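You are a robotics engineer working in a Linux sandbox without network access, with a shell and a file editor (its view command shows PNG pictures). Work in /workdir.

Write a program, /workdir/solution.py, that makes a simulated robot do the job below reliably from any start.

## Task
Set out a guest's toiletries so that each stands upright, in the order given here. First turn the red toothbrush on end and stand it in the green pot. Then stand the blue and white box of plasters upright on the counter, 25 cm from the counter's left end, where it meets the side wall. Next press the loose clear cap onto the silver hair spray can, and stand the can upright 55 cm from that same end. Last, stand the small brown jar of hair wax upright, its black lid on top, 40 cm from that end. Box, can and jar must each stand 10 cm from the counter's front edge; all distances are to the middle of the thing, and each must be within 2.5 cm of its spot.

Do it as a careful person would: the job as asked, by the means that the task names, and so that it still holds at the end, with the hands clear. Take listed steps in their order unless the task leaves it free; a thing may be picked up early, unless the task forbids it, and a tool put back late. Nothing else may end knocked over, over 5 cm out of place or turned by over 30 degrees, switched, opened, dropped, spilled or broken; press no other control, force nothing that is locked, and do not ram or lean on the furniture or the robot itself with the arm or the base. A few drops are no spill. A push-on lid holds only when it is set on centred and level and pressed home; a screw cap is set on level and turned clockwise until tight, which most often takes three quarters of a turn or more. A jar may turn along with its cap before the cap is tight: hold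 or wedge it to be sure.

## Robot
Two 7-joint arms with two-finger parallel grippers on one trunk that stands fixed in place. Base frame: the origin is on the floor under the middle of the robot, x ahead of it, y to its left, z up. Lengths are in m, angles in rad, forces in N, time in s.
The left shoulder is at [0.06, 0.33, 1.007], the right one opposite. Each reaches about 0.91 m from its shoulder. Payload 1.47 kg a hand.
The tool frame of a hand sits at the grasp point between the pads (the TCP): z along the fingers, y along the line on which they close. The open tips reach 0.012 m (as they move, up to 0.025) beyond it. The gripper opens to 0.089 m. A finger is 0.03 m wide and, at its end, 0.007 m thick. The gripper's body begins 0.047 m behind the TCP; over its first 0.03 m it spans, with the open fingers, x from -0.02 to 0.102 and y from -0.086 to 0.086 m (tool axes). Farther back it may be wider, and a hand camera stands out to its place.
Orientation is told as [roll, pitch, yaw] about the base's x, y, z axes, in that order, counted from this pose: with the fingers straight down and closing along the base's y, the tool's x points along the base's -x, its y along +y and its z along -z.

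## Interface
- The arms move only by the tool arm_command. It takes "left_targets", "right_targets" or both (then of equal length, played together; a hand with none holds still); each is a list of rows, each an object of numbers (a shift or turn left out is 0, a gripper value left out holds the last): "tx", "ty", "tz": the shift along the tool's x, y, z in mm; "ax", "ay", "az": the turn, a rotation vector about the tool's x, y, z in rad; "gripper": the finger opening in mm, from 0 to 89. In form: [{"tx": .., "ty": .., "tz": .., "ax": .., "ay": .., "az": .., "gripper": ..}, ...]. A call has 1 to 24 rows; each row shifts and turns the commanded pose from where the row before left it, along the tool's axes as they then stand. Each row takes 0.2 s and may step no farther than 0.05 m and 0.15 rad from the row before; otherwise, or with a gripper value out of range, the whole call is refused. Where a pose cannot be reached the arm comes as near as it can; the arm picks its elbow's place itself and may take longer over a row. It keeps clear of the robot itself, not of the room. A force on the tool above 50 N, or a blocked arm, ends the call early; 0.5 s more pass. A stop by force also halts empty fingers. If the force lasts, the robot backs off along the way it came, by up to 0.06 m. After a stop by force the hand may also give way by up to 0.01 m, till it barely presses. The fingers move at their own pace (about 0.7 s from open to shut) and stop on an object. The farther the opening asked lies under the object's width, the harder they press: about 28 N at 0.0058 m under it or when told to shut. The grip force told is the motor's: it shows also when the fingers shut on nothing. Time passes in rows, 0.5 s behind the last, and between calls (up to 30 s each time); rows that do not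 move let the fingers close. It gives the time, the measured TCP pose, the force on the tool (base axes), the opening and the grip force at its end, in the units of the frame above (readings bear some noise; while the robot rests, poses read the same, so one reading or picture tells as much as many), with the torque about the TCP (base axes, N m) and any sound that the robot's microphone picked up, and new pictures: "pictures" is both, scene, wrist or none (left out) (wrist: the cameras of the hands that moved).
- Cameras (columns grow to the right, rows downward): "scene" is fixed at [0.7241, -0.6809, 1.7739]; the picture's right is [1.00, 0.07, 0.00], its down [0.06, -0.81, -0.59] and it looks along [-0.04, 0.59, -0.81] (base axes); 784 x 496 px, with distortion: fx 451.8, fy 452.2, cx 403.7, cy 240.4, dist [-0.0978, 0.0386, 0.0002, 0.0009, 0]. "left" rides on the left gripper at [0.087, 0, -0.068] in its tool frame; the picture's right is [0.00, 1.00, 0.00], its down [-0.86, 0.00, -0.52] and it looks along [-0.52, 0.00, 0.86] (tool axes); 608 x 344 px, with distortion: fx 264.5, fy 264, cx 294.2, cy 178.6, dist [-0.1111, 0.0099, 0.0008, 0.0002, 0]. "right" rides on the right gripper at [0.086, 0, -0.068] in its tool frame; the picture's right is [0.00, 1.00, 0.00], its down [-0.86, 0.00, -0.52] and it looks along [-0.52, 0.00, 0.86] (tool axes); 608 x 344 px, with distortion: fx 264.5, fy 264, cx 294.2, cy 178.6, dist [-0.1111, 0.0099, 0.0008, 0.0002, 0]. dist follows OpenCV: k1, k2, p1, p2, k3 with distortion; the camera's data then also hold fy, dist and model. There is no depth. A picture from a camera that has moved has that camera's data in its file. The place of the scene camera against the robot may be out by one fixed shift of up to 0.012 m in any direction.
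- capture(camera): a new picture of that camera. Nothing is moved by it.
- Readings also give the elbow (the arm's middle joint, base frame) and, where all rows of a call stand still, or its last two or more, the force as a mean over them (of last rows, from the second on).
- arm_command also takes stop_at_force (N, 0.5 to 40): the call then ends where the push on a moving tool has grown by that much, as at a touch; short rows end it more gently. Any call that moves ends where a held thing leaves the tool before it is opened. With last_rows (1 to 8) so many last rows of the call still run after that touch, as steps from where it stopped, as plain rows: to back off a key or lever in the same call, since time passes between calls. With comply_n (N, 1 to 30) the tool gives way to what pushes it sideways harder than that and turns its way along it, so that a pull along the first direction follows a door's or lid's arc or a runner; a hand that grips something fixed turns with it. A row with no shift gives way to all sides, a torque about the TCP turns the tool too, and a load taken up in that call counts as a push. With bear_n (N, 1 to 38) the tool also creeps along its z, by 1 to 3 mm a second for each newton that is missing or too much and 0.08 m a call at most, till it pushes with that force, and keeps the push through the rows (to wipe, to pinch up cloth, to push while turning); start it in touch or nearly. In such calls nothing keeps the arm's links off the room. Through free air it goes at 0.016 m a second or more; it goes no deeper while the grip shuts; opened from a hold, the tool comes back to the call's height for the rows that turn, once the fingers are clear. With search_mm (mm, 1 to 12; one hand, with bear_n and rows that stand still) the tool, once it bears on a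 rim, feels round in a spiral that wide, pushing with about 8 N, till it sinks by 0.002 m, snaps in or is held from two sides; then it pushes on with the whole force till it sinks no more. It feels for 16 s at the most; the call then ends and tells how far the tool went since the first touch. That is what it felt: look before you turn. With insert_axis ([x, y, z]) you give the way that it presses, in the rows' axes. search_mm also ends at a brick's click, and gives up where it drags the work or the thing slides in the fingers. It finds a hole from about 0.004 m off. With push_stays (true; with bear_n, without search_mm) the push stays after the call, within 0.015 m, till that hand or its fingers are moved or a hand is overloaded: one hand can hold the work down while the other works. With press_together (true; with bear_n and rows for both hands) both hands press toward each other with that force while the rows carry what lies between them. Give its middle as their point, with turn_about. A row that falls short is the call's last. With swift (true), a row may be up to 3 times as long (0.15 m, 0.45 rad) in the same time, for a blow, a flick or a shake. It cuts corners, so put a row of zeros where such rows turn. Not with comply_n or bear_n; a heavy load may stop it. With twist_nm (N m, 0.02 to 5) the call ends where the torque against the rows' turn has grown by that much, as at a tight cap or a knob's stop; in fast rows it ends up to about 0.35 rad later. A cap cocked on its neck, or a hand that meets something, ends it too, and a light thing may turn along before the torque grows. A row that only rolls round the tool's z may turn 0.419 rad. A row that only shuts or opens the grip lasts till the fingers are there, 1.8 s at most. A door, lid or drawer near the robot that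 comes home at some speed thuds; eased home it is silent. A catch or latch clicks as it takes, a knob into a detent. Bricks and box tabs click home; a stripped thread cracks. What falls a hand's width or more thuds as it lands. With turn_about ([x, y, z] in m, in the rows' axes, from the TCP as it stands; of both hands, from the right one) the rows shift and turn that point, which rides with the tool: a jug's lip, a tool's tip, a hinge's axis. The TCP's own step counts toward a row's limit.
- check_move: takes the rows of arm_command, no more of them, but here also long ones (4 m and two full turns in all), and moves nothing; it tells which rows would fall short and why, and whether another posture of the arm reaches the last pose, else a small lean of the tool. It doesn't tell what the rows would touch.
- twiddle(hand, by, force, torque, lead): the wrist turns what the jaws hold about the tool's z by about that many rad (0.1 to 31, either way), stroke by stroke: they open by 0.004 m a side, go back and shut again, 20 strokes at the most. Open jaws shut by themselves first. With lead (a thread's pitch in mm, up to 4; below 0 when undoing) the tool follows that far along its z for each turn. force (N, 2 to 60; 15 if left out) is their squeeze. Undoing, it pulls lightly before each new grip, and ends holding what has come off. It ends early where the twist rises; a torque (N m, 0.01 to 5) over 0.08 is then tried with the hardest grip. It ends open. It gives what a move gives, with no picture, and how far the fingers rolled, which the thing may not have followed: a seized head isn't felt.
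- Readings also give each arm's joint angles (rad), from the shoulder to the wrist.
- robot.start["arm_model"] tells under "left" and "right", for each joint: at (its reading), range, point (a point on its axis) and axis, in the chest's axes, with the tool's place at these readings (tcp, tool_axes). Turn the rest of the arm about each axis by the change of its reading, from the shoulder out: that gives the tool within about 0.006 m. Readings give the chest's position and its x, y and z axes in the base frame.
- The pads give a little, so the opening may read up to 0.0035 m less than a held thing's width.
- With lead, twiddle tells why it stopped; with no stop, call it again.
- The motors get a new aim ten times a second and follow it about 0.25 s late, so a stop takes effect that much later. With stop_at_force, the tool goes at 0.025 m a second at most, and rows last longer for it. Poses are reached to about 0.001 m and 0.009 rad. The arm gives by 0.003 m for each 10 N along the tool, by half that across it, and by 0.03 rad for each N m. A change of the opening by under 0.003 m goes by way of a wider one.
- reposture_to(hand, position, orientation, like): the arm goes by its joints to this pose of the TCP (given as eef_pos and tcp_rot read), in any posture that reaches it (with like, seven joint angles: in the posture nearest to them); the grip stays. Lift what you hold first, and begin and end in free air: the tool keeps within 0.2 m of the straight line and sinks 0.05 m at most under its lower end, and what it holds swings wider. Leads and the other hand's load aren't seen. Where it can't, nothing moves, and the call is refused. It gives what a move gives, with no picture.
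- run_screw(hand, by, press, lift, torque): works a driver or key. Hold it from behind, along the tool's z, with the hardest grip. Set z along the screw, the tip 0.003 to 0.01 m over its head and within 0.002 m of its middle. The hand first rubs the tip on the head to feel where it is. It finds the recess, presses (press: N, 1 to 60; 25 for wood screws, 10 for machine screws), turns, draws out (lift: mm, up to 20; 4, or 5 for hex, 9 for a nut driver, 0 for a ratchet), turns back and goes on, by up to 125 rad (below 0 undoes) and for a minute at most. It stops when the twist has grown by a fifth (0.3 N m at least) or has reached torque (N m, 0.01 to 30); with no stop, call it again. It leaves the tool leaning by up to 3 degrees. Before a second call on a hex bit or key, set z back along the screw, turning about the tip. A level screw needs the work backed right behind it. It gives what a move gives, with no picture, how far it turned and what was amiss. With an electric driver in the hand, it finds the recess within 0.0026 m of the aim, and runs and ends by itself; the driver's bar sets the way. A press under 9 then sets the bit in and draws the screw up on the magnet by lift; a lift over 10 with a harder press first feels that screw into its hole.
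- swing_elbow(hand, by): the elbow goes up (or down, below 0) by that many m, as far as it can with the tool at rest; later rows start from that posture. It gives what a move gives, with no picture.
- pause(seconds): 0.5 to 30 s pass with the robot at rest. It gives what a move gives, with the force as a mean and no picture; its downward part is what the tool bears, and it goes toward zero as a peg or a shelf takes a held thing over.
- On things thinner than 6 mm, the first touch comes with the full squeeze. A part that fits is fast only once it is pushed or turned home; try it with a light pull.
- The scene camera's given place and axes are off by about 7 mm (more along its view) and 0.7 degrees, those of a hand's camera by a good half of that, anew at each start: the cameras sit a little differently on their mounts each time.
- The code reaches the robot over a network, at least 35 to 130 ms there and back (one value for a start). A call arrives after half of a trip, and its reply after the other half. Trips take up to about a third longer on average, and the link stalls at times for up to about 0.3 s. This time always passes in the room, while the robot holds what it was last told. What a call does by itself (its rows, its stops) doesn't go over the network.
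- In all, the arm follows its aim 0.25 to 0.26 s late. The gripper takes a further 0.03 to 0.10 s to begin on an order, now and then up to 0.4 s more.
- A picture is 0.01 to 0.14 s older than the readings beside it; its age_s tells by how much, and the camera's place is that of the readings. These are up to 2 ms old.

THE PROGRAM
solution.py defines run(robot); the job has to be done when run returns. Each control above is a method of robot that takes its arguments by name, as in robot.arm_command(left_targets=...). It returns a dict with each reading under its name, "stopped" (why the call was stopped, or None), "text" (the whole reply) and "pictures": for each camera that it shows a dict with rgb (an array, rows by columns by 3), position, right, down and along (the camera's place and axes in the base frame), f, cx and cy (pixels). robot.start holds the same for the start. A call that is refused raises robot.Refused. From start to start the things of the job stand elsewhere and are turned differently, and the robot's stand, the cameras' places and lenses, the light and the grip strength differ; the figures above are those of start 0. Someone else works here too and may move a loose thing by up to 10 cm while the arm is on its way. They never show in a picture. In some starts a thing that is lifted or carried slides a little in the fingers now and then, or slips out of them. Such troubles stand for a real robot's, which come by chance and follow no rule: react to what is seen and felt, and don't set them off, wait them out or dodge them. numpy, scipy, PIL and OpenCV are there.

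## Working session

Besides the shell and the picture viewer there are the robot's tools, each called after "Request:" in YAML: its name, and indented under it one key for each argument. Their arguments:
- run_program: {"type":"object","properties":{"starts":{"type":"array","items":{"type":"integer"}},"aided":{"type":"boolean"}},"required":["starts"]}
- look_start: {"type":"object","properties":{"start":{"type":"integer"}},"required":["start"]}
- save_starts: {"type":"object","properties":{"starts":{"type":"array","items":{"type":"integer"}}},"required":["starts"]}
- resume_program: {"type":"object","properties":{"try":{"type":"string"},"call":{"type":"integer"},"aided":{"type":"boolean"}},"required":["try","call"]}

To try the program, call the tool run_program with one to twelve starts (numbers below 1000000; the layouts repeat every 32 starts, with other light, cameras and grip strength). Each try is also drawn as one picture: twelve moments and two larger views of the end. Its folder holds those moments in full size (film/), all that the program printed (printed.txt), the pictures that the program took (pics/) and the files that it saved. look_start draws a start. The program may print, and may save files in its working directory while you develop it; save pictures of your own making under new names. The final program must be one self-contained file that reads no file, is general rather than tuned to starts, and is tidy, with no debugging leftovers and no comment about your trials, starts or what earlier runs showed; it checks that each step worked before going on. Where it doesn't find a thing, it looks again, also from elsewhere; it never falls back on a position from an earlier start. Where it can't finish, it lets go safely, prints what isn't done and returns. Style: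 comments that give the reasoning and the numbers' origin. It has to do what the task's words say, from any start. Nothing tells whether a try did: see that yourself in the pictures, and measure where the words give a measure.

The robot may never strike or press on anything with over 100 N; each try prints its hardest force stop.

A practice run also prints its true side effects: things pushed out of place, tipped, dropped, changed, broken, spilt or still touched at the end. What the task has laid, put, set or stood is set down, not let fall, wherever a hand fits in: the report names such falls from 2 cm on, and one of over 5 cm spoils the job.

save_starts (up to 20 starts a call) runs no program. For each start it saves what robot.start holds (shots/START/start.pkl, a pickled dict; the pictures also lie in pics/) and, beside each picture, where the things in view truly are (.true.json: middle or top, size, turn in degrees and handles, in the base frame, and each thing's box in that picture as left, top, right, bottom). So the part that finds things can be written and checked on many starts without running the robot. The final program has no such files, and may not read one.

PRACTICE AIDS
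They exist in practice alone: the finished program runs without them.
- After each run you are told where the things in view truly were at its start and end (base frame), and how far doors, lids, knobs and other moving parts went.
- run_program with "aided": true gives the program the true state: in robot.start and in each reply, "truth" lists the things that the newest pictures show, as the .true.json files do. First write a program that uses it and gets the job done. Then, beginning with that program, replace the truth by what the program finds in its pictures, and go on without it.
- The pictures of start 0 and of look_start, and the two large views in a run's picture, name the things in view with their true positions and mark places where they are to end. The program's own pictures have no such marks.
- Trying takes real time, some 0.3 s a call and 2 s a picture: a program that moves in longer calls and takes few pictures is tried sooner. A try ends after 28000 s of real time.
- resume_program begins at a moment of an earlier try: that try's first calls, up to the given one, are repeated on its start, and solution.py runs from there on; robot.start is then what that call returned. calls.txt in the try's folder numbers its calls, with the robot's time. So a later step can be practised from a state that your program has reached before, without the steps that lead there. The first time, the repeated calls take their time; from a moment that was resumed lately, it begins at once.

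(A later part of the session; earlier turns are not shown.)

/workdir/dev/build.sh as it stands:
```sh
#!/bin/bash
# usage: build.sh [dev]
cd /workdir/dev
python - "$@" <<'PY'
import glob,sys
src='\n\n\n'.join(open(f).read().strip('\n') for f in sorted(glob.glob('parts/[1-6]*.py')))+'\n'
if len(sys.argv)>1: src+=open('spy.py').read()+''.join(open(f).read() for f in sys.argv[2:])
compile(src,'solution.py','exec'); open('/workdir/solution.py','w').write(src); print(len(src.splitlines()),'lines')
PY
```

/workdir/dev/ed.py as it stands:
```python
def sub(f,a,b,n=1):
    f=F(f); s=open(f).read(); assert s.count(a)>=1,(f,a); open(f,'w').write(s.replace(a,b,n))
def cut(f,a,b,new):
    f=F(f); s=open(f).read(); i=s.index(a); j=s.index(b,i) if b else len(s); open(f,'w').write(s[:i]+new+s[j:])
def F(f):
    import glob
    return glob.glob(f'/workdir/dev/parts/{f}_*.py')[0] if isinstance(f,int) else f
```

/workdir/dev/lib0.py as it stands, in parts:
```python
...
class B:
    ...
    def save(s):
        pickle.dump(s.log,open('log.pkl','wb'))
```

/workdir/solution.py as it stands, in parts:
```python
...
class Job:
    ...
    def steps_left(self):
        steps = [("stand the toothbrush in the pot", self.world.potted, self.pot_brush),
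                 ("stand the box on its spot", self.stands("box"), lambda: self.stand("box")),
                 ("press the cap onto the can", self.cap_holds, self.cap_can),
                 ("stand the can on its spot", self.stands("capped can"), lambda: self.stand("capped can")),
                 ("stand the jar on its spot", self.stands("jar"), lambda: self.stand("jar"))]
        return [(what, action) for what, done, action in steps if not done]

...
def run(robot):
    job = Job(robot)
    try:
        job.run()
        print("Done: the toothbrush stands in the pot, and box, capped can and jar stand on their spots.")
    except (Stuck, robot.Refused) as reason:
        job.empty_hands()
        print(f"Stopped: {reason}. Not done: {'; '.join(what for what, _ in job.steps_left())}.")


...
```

Request:
run_program:
  starts: [3005,3008,3011,2049]
  aided: true

```text
start 3005: the program ran to its end; ended at 236 s after 123 calls; force stops 0; side effects: none; picture: runs/048_start3005/film.png
truly, at the start (base frame, m): toothbrush middle [0.497, -0.31, 0.824], turned 165.0 degrees; toothbrush pot top [0.597, -0.094, 0.822], turned 39.0 degrees; box of plasters middle [0.559, 0.492, 0.868], turned -40.0 degrees; short counter top [0.765, 0.22, 0.816], turned -90.0 degrees; hair spray can middle [0.565, 0.056, 0.91], turned 154.0 degrees; hair wax tin middle [0.58, 0.13, 0.85], turned -90.0 degrees; spray button middle [0.565, 0.056, 1.013], slid to -0.0 (shut 0.0, open 0.003); toothbrush pot middle [0.597, -0.094, 0.866], turned 39.0 degrees; wax tin lid middle [0.58, 0.13, 0.88], turned -90.0 degrees; hair spray cap middle [0.58, 0.23, 0.846], turned -90.0 degrees
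truly, at the end (base frame, m): toothbrush middle [0.596, -0.068, 0.917], turned 102.0 degrees; toothbrush pot top [0.597, -0.094, 0.822], turned 39.0 degrees; box of plasters middle [0.482, 0.285, 0.868], turned -90.0 degrees; short counter top [0.765, 0.22, 0.816], turned -90.0 degrees; hair spray can middle [0.482, -0.02, 0.91], turned 154.0 degrees; hair wax tin middle [0.483, 0.132, 0.85], turned -90.0 degrees; spray button middle [0.482, -0.02, 1.013], slid to -0.0 (shut 0.0, open 0.003); hair spray cap middle [0.482, -0.02, 0.997], turned -164.0 degrees; wax tin lid middle [0.483, 0.132, 0.88], turned -90.0 degrees; toothbrush pot middle [0.597, -0.094, 0.866], turned 39.0 degrees; nail brush middle [0.73, 0.13, 0.833], turned -5.0 degrees; sponge middle [0.73, 0.02, 0.832]
truly, parts that move: spray button slides from 0 (shut) to 3 (open) mm: -0 at the start, -0 to -0 on the way, -0 at the end; left cupboard door turns from 0 (shut) to 95 (open) degrees: 0 at the start, 0 to 0 on the way, 0 at the end; soap pump slides from 0 (shut) to 15 (open) mm: -0 at the start, -0 to -0 on the way, -0 at the end; top towel drawer slides from 0 (shut) to 400 (open) mm: 0 at the start, 0 to 0 on the way, 0 at the end; second towel drawer slides from 0 (shut) to 400 (open) mm: 0 at the start, 0 to 0 on the way, 0 at the end
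Done: the toothbrush stands in the pot, and box, capped can and jar stand on their spots.

start 3008: the program ran to its end; ended at 267 s after 128 calls; force stops 0; side effects: none; picture: runs/048_start3008/film.png
truly, at the start (base frame, m): toothbrush middle [0.555, -0.188, 0.824], turned -165.0 degrees; toothbrush pot top [0.521, -0.435, 0.822], turned 84.0 degrees; box of plasters middle [0.568, 0.338, 0.868], turned -40.0 degrees; short counter top [0.815, 0.17, 0.816], turned -90.0 degrees; hair spray can middle [0.645, -0.111, 0.91], turned -167.0 degrees; hair wax tin middle [0.63, 0.08, 0.85], turned -90.0 degrees; spray button middle [0.645, -0.111, 1.013], slid to -0.0 (shut 0.0, open 0.003); wax tin lid middle [0.63, 0.08, 0.88], turned -90.0 degrees; hair spray cap middle [0.63, 0.18, 0.846], turned -90.0 degrees; toothbrush pot middle [0.521, -0.435, 0.866], turned 84.0 degrees
truly, at the end (base frame, m): toothbrush middle [0.529, -0.46, 0.917], turned -73.0 degrees; toothbrush pot top [0.521, -0.435, 0.822], turned 84.0 degrees; box of plasters middle [0.532, 0.236, 0.868], turned -90.0 degrees; short counter top [0.815, 0.17, 0.816], turned -90.0 degrees; hair spray can middle [0.531, -0.068, 0.91], turned -137.0 degrees; hair wax tin middle [0.531, 0.083, 0.85], turned -90.0 degrees; spray button middle [0.531, -0.068, 1.013], slid to -0.0 (shut 0.0, open 0.003); hair spray cap middle [0.531, -0.068, 0.997], turned 165.0 degrees; wax tin lid middle [0.531, 0.083, 0.88], turned -90.0 degrees; toothbrush pot middle [0.521, -0.435, 0.866], turned 84.0 degrees; nail brush middle [0.78, 0.08, 0.833], turned -5.0 degrees; sponge middle [0.78, -0.03, 0.832]
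truly, parts that move: spray button slides from 0 (shut) to 3 (open) mm: -0 at the start, -0 to -0 on the way, -0 at the end; left cupboard door turns from 0 (shut) to 95 (open) degrees: 0 at the start, 0 to 0 on the way, 0 at the end; top towel drawer slides from 0 (shut) to 400 (open) mm: 0 at the start, 0 to 0 on the way, 0 at the end; second towel drawer slides from 0 (shut) to 400 (open) mm: 0 at the start, 0 to 0 on the way, 0 at the end; soap pump slides from 0 (shut) to 15 (open) mm: -0 at the start, -0 to -0 on the way, -0 at the end
Done: the toothbrush stands in the pot, and box, capped can and jar stand on their spots.

start 3011: the program ran to its end; ended at 243 s after 126 calls; force stops 0; side effects: none; picture: runs/048_start3011/film.png
truly, at the start (base frame, m): toothbrush middle [0.521, -0.362, 0.824], turned -90.0 degrees; toothbrush pot top [0.432, -0.2, 0.822], turned 109.0 degrees; box of plasters middle [0.561, 0.476, 0.868], turned -40.0 degrees; short counter top [0.765, 0.22, 0.816], turned -90.0 degrees; hair spray can middle [0.503, 0.109, 0.91], turned 73.0 degrees; hair wax tin middle [0.58, 0.13, 0.85], turned -90.0 degrees; spray button middle [0.503, 0.109, 1.013], slid to -0.0 (shut 0.0, open 0.003); toothbrush pot middle [0.432, -0.2, 0.866], turned 109.0 degrees; wax tin lid middle [0.58, 0.13, 0.88], turned -90.0 degrees
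truly, at the end (base frame, m): toothbrush middle [0.408, -0.189, 0.916], turned 149.0 degrees; toothbrush pot top [0.432, -0.2, 0.822], turned 109.0 degrees; box of plasters middle [0.479, 0.282, 0.868], turned 90.0 degrees; short counter top [0.765, 0.22, 0.816], turned -90.0 degrees; hair spray can middle [0.479, -0.017, 0.91], turned 73.0 degrees; hair wax tin middle [0.48, 0.133, 0.85], turned -75.0 degrees; spray button middle [0.479, -0.017, 1.013], slid to -0.0 (shut 0.0, open 0.003); hair spray cap middle [0.479, -0.017, 0.997], turned -104.0 degrees; wax tin lid middle [0.48, 0.133, 0.88], turned -75.0 degrees; nail brush middle [0.73, 0.13, 0.833], turned -5.0 degrees; toothbrush pot middle [0.432, -0.2, 0.866], turned 109.0 degrees; sponge middle [0.73, 0.02, 0.832]
truly, parts that move: spray button slides from 0 (shut) to 3 (open) mm: -0 at the start, -0 to -0 on the way, -0 at the end; drain stopper slides from 0 (shut) to 11 (open) mm: -0 at the start, -0 to -0 on the way, -0 at the end; left cupboard door turns from 0 (shut) to 95 (open) degrees: 0 at the start, 0 to 0 on the way, 0 at the end; top towel drawer slides from 0 (shut) to 400 (open) mm: 0 at the start, 0 to 0 on the way, 0 at the end; second towel drawer slides from 0 (shut) to 400 (open) mm: 0 at the start, 0 to 0 on the way, 0 at the end
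Done: the toothbrush stands in the pot, and box, capped can and jar stand on their spots.

start 2049: the program ran to its end; ended at 245 s after 127 calls; force stops 0; side effects: none; picture: runs/048_start2049/film.png
truly, at the start (base frame, m): toothbrush middle [0.47, -0.477, 0.824], turned 96.0 degrees; toothbrush pot top [0.525, -0.303, 0.822], turned 18.0 degrees; box of plasters middle [0.409, 0.427, 0.868], turned -40.0 degrees; short counter top [0.765, 0.17, 0.816], turned -90.0 degrees; hair spray can middle [0.552, -0.012, 0.91], turned -64.0 degrees; hair wax tin middle [0.58, 0.08, 0.85], turned -90.0 degrees; spray button middle [0.552, -0.012, 1.013], slid to -0.0 (shut 0.0, open 0.003); toothbrush pot middle [0.525, -0.303, 0.866], turned 18.0 degrees; wax tin lid middle [0.58, 0.08, 0.88], turned -90.0 degrees; hair spray cap middle [0.58, 0.18, 0.846], turned -90.0 degrees
truly, at the end (base frame, m): toothbrush middle [0.538, -0.281, 0.916], turned 64.0 degrees; toothbrush pot top [0.525, -0.303, 0.822], turned 18.0 degrees; box of plasters middle [0.481, 0.232, 0.868], turned -120.0 degrees; short counter top [0.765, 0.17, 0.816], turned -90.0 degrees; hair spray can middle [0.478, -0.067, 0.91], turned -64.0 degrees; hair wax tin middle [0.481, 0.082, 0.85], turned -90.0 degrees; spray button middle [0.478, -0.067, 1.013], slid to -0.0 (shut 0.0, open 0.003); hair spray cap middle [0.478, -0.067, 0.997], turned 165.0 degrees; wax tin lid middle [0.481, 0.082, 0.88], turned -90.0 degrees; toothbrush pot middle [0.525, -0.303, 0.866], turned 18.0 degrees; nail brush middle [0.73, 0.08, 0.833], turned -5.0 degrees; sponge middle [0.73, -0.03, 0.832]
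truly, parts that move: spray button slides from 0 (shut) to 3 (open) mm: -0 at the start, -0 to -0 on the way, -0 at the end; left cupboard door turns from 0 (shut) to 95 (open) degrees: 0 at the start, 0 to 0 on the way, 0 at the end; top towel drawer slides from 0 (shut) to 400 (open) mm: 0 at the start, 0 to 0 on the way, 0 at the end; second towel drawer slides from 0 (shut) to 400 (open) mm: 0 at the start, 0 to 0 on the way, 0 at the end
Done: the toothbrush stands in the pot, and box, capped can and jar stand on their spots.
```

```bash
cd /workdir/dev; for s in 3005 3008 3011 2049; do echo $s; grep -h "let go brush\|inpot\|carried to.*brush\|!!" ../runs/048_start$s/log.txt | sed 's/ \+/ /g; s/x \[[^]]*\]//' | cut -c1-150; done; cd /workdir/runs/046_start3001/pics; sed -n 14,30p ../calls.txt | tr '\n' ';'; python - <<'E'
from PIL import Image, ImageDraw
import glob
fs=sorted(glob.glob('*_right.png'))
sel=[f for f in fs if 12<=int(f[:3])<=70][:9]
print(sel)
W=Image.new('RGB',(608*3,344*((len(sel)+2)//3)))
for i,f in enumerate(sel):
    im=Image.open(f).convert('RGB'); ImageDraw.Draw(im).text((5,5),f,fill=(255,0,0)); W.paste(im,(608*(i%3),344*(i//3)))
W.save('/workdir/dev/m1.png')
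E
```

```text
3005
[ 31 66.2] carried to [0.6, -0.08, 0.95, -1.31, -1.45, 0.0] 0.0103 1.6s brush err [-0.1, 1.5, 0.6] tilt 84 yaw 107.0
[ 36 77.1] let go brush [595.6, -66.0, 917.0] up [-0.03, 0.11, 0.99]  err [-0.4, 2.0, 0.0] tilt 84 yaw 102.0
[ 39 84.5] inpot s=0.48 brush [597.5, -67.2, 916.3] up [-0.03, 0.12, 0.99]  err [1.5, 0.8, -0.7] tilt 84 yaw 102.0
[120 224.3] inpot s=0.20 brush [621.9, -68.7, 905.4] up [0.48, 0.0, 0.88]  err [25.9, -0.7, -11.6] tilt 84 yaw 102.0
3008
[ 33 69.2] carried to [0.52, -0.45, 0.96, 1.83, -1.45, 0.0] 0.0096 2.5s brush err [0.5, -2.1, 1.2] tilt 83 yaw -74.0
[ 38 80.0] let go brush [528.3, -460.3, 918.2] up [0.03, -0.11, 0.99]  err [-0.7, -0.3, 1.2] tilt 82 yaw -73.0
[ 43 92.0] inpot s=0.29 brush [526.9, -459.9, 916.9] up [0.03, -0.03, 1.0]  err [-2.1, 0.1, -0.1] tilt 82 yaw -73.0
[125 255.9] inpot s=0.25 brush [527.6, -461.0, 915.5] up [0.05, -0.17, 0.98]  err [-1.4, -1.0, -1.5] tilt 82 yaw -73.0
3011
[ 31 71.5] carried to [0.42, -0.2, 0.95, 2.62, 1.45, 0.0] 0.0097 1.7s brush err [-1.9, 0.3, -0.4] tilt 83 yaw 149.0
[ 36 82.5] let go brush [409.0, -189.4, 916.2] up [-0.1, 0.06, 0.99]  err [1.0, -0.4, 0.2] tilt 81 yaw 149.0
[ 40 91.5] inpot s=0.30 brush [408.6, -187.9, 915.7] up [-0.15, 0.08, 0.99]  err [0.6, 1.1, -0.3] tilt 81 yaw 149.0
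[123 232.0] inpot s=0.25 brush [406.3, -185.3, 915.2] up [-0.17, 0.09, 0.98]  err [-1.7, 3.7, -0.8] tilt 81 yaw 149.0
2049
[ 33 69.0] carried to [0.53, -0.3, 0.95, -2.09, -1.45, 0.0] 0.0095 1.9s brush err [1.1, 1.8, 0.8] tilt 83 yaw 62.0
[ 38 79.6] let go brush [536.3, -284.5, 917.1] up [0.06, 0.11, 0.99]  err [-1.7, -3.5, 1.1] tilt 79 yaw 64.0
[ 43 91.6] inpot s=0.38 brush [538.7, -278.3, 914.8] up [0.1, 0.19, 0.98]  err [0.7, 2.7, -1.2] tilt 79 yaw 64.0
[124 233.8] inpot s=0.42 brush [539.1, -278.2, 914.7] up [0.1, 0.19, 0.98]  err [1.1, 2.8, -1.3] tilt 79 yaw 64.0
14 45.7 s capture;15 48.8 s arm_command;16 48.8 s capture;17 49.1 s capture;18 50.8 s arm_command;19 53.7 s arm_command;20 53.8 s capture;21 55.4 s arm_command;22 56.8 s arm_command;23 57.6 s arm_command;24 58.8 s arm_command;25 59.8 s arm_command;26 61.6 s arm_command;27 67.1 s arm_command;28 69.9 s arm_command;29 74.4 s arm_command;30 74.5 s capture;['018_right.png', '021_right.png', '026_right.png', '043_right.png', '047_right.png', '051_right.png', '055_right.png', '067_right.png']
```

View /workdir/dev/m1.png

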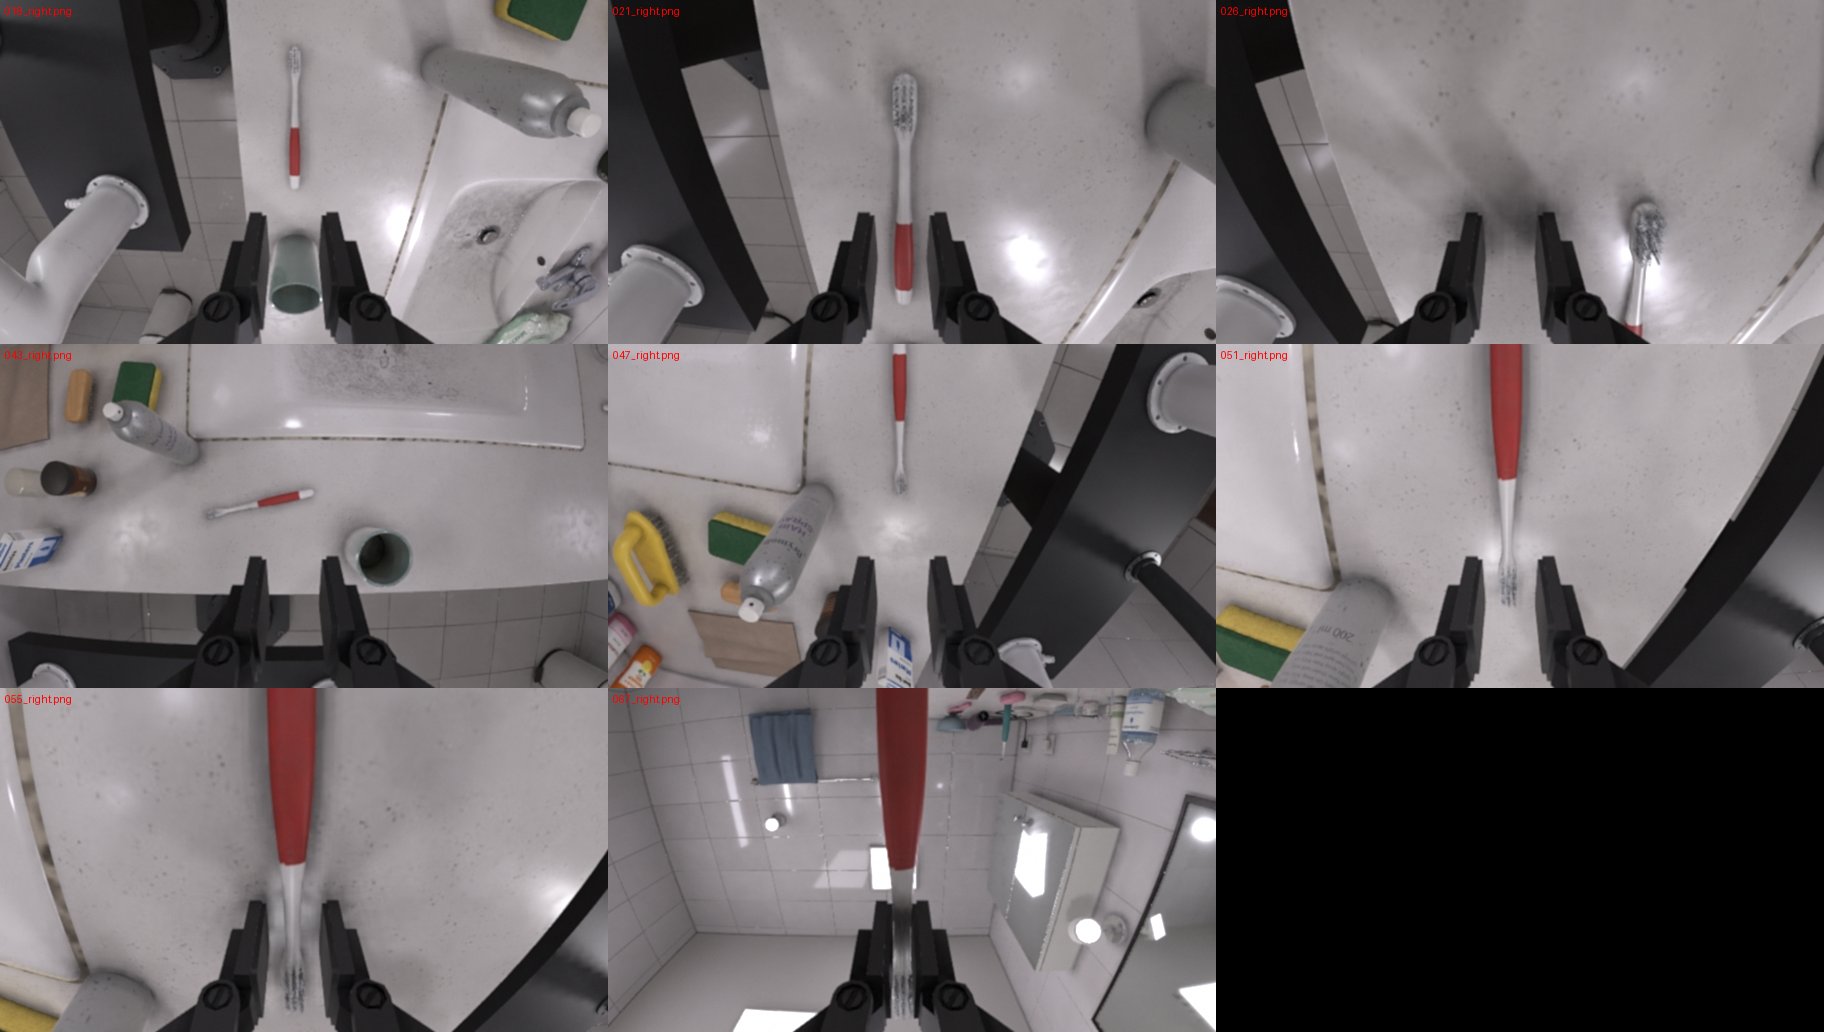

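```bash
cd /workdir/dev; python - <<'E'
from ed import *
sub(60,'''        print(f"Stopped: {reason}. Not done: {'; '.join(what for what, _ in job.steps_left())}.")''','''        left = "; ".join(what for what, _ in job.steps_left()) or "the last check"
        print(f"Stopped: {reason}. Not done: {left}.")''')
E
./build.sh; cp ../solution.py final_v3.py; awk 'length>120' ../solution.py | wc -l; grep -n -i "truth\|pickle\|open(\|debug\|spy\|trial run\|start [0-9]" ../solution.py; diff final_v2.py final_v3.py
```

```text
1932 lines
0
1534c1534
<         So it is set in leaning by 0.17 rad, which brings it within 3 mm of the rim."""
---
>         So it is set in leaning by 0.12 rad and off centre, which brings it within 2 mm of the rim."""
1537c1537
<             for lean in (-0.17, 0.17):
---
>             for lean in (-0.12, 0.12):
1539,1540c1539,1540
<                 # Its foot stands 7 mm off the pot's middle, and its own middle 16 mm farther out.
<                 leaning[:, :2] += 0.023 * unit((tool_axes(leaning) @ held.up)[:, :2])
---
>                 # Its foot stands 13 mm off the pot's middle, and its own middle 11 mm farther out.
>                 leaning[:, :2] += 0.024 * unit((tool_axes(leaning) @ held.up)[:, :2])
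1794c1794,1799
<         self.set_down(hand, self.carry(hand, goal), goal)
---
>         end = self.carry(hand, goal)
>         # The foot goes in at the pot's middle, which best allows for an unseen turn in the fingers.
>         # The slanting way down is aimed at 30 mm under the pot's floor, and so 3 mm farther out.
>         outward = np.pad(unit((tool_axes(end) @ hand.held.up)[:2]), (0, 4))
>         self.go(hand, [hand.pose - 0.013 * outward], 0.004)
>         self.set_down(hand, end + 0.003 * outward, goal)
1798,1799c1803,1804
<         """The red handle in the pot shows only from above."""
<         world, pot = self.world, self.things["pot"].centre
---
>         """The red handle in the pot shows only from above, and from some places the head hides it."""
>         world = self.world
1801,1804c1806,1813
<         world.overhead(hand, pot[1], world.counter.measure(pot)[0])
<         view = world.view(hand)
<         world.track(view, "pot")
<         world.find([view], ["brush"])
---
>         for aside in (0, 0.08, -0.08):
>             pot = self.things["pot"].centre
>             world.overhead(hand, pot[Y] + aside, world.counter.measure(pot)[0])
>             view = world.view(hand)
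>             world.track(view, "pot")
>             world.find([view], ["brush"])
>             if world.potted:
>                 return
1922c1931,1932
<         print(f"Stopped: {reason}. Not done: {'; '.join(what for what, _ in job.steps_left())}.")
---
>         left = "; ".join(what for what, _ in job.steps_left()) or "the last check"
>         print(f"Stopped: {reason}. Not done: {left}.")
```

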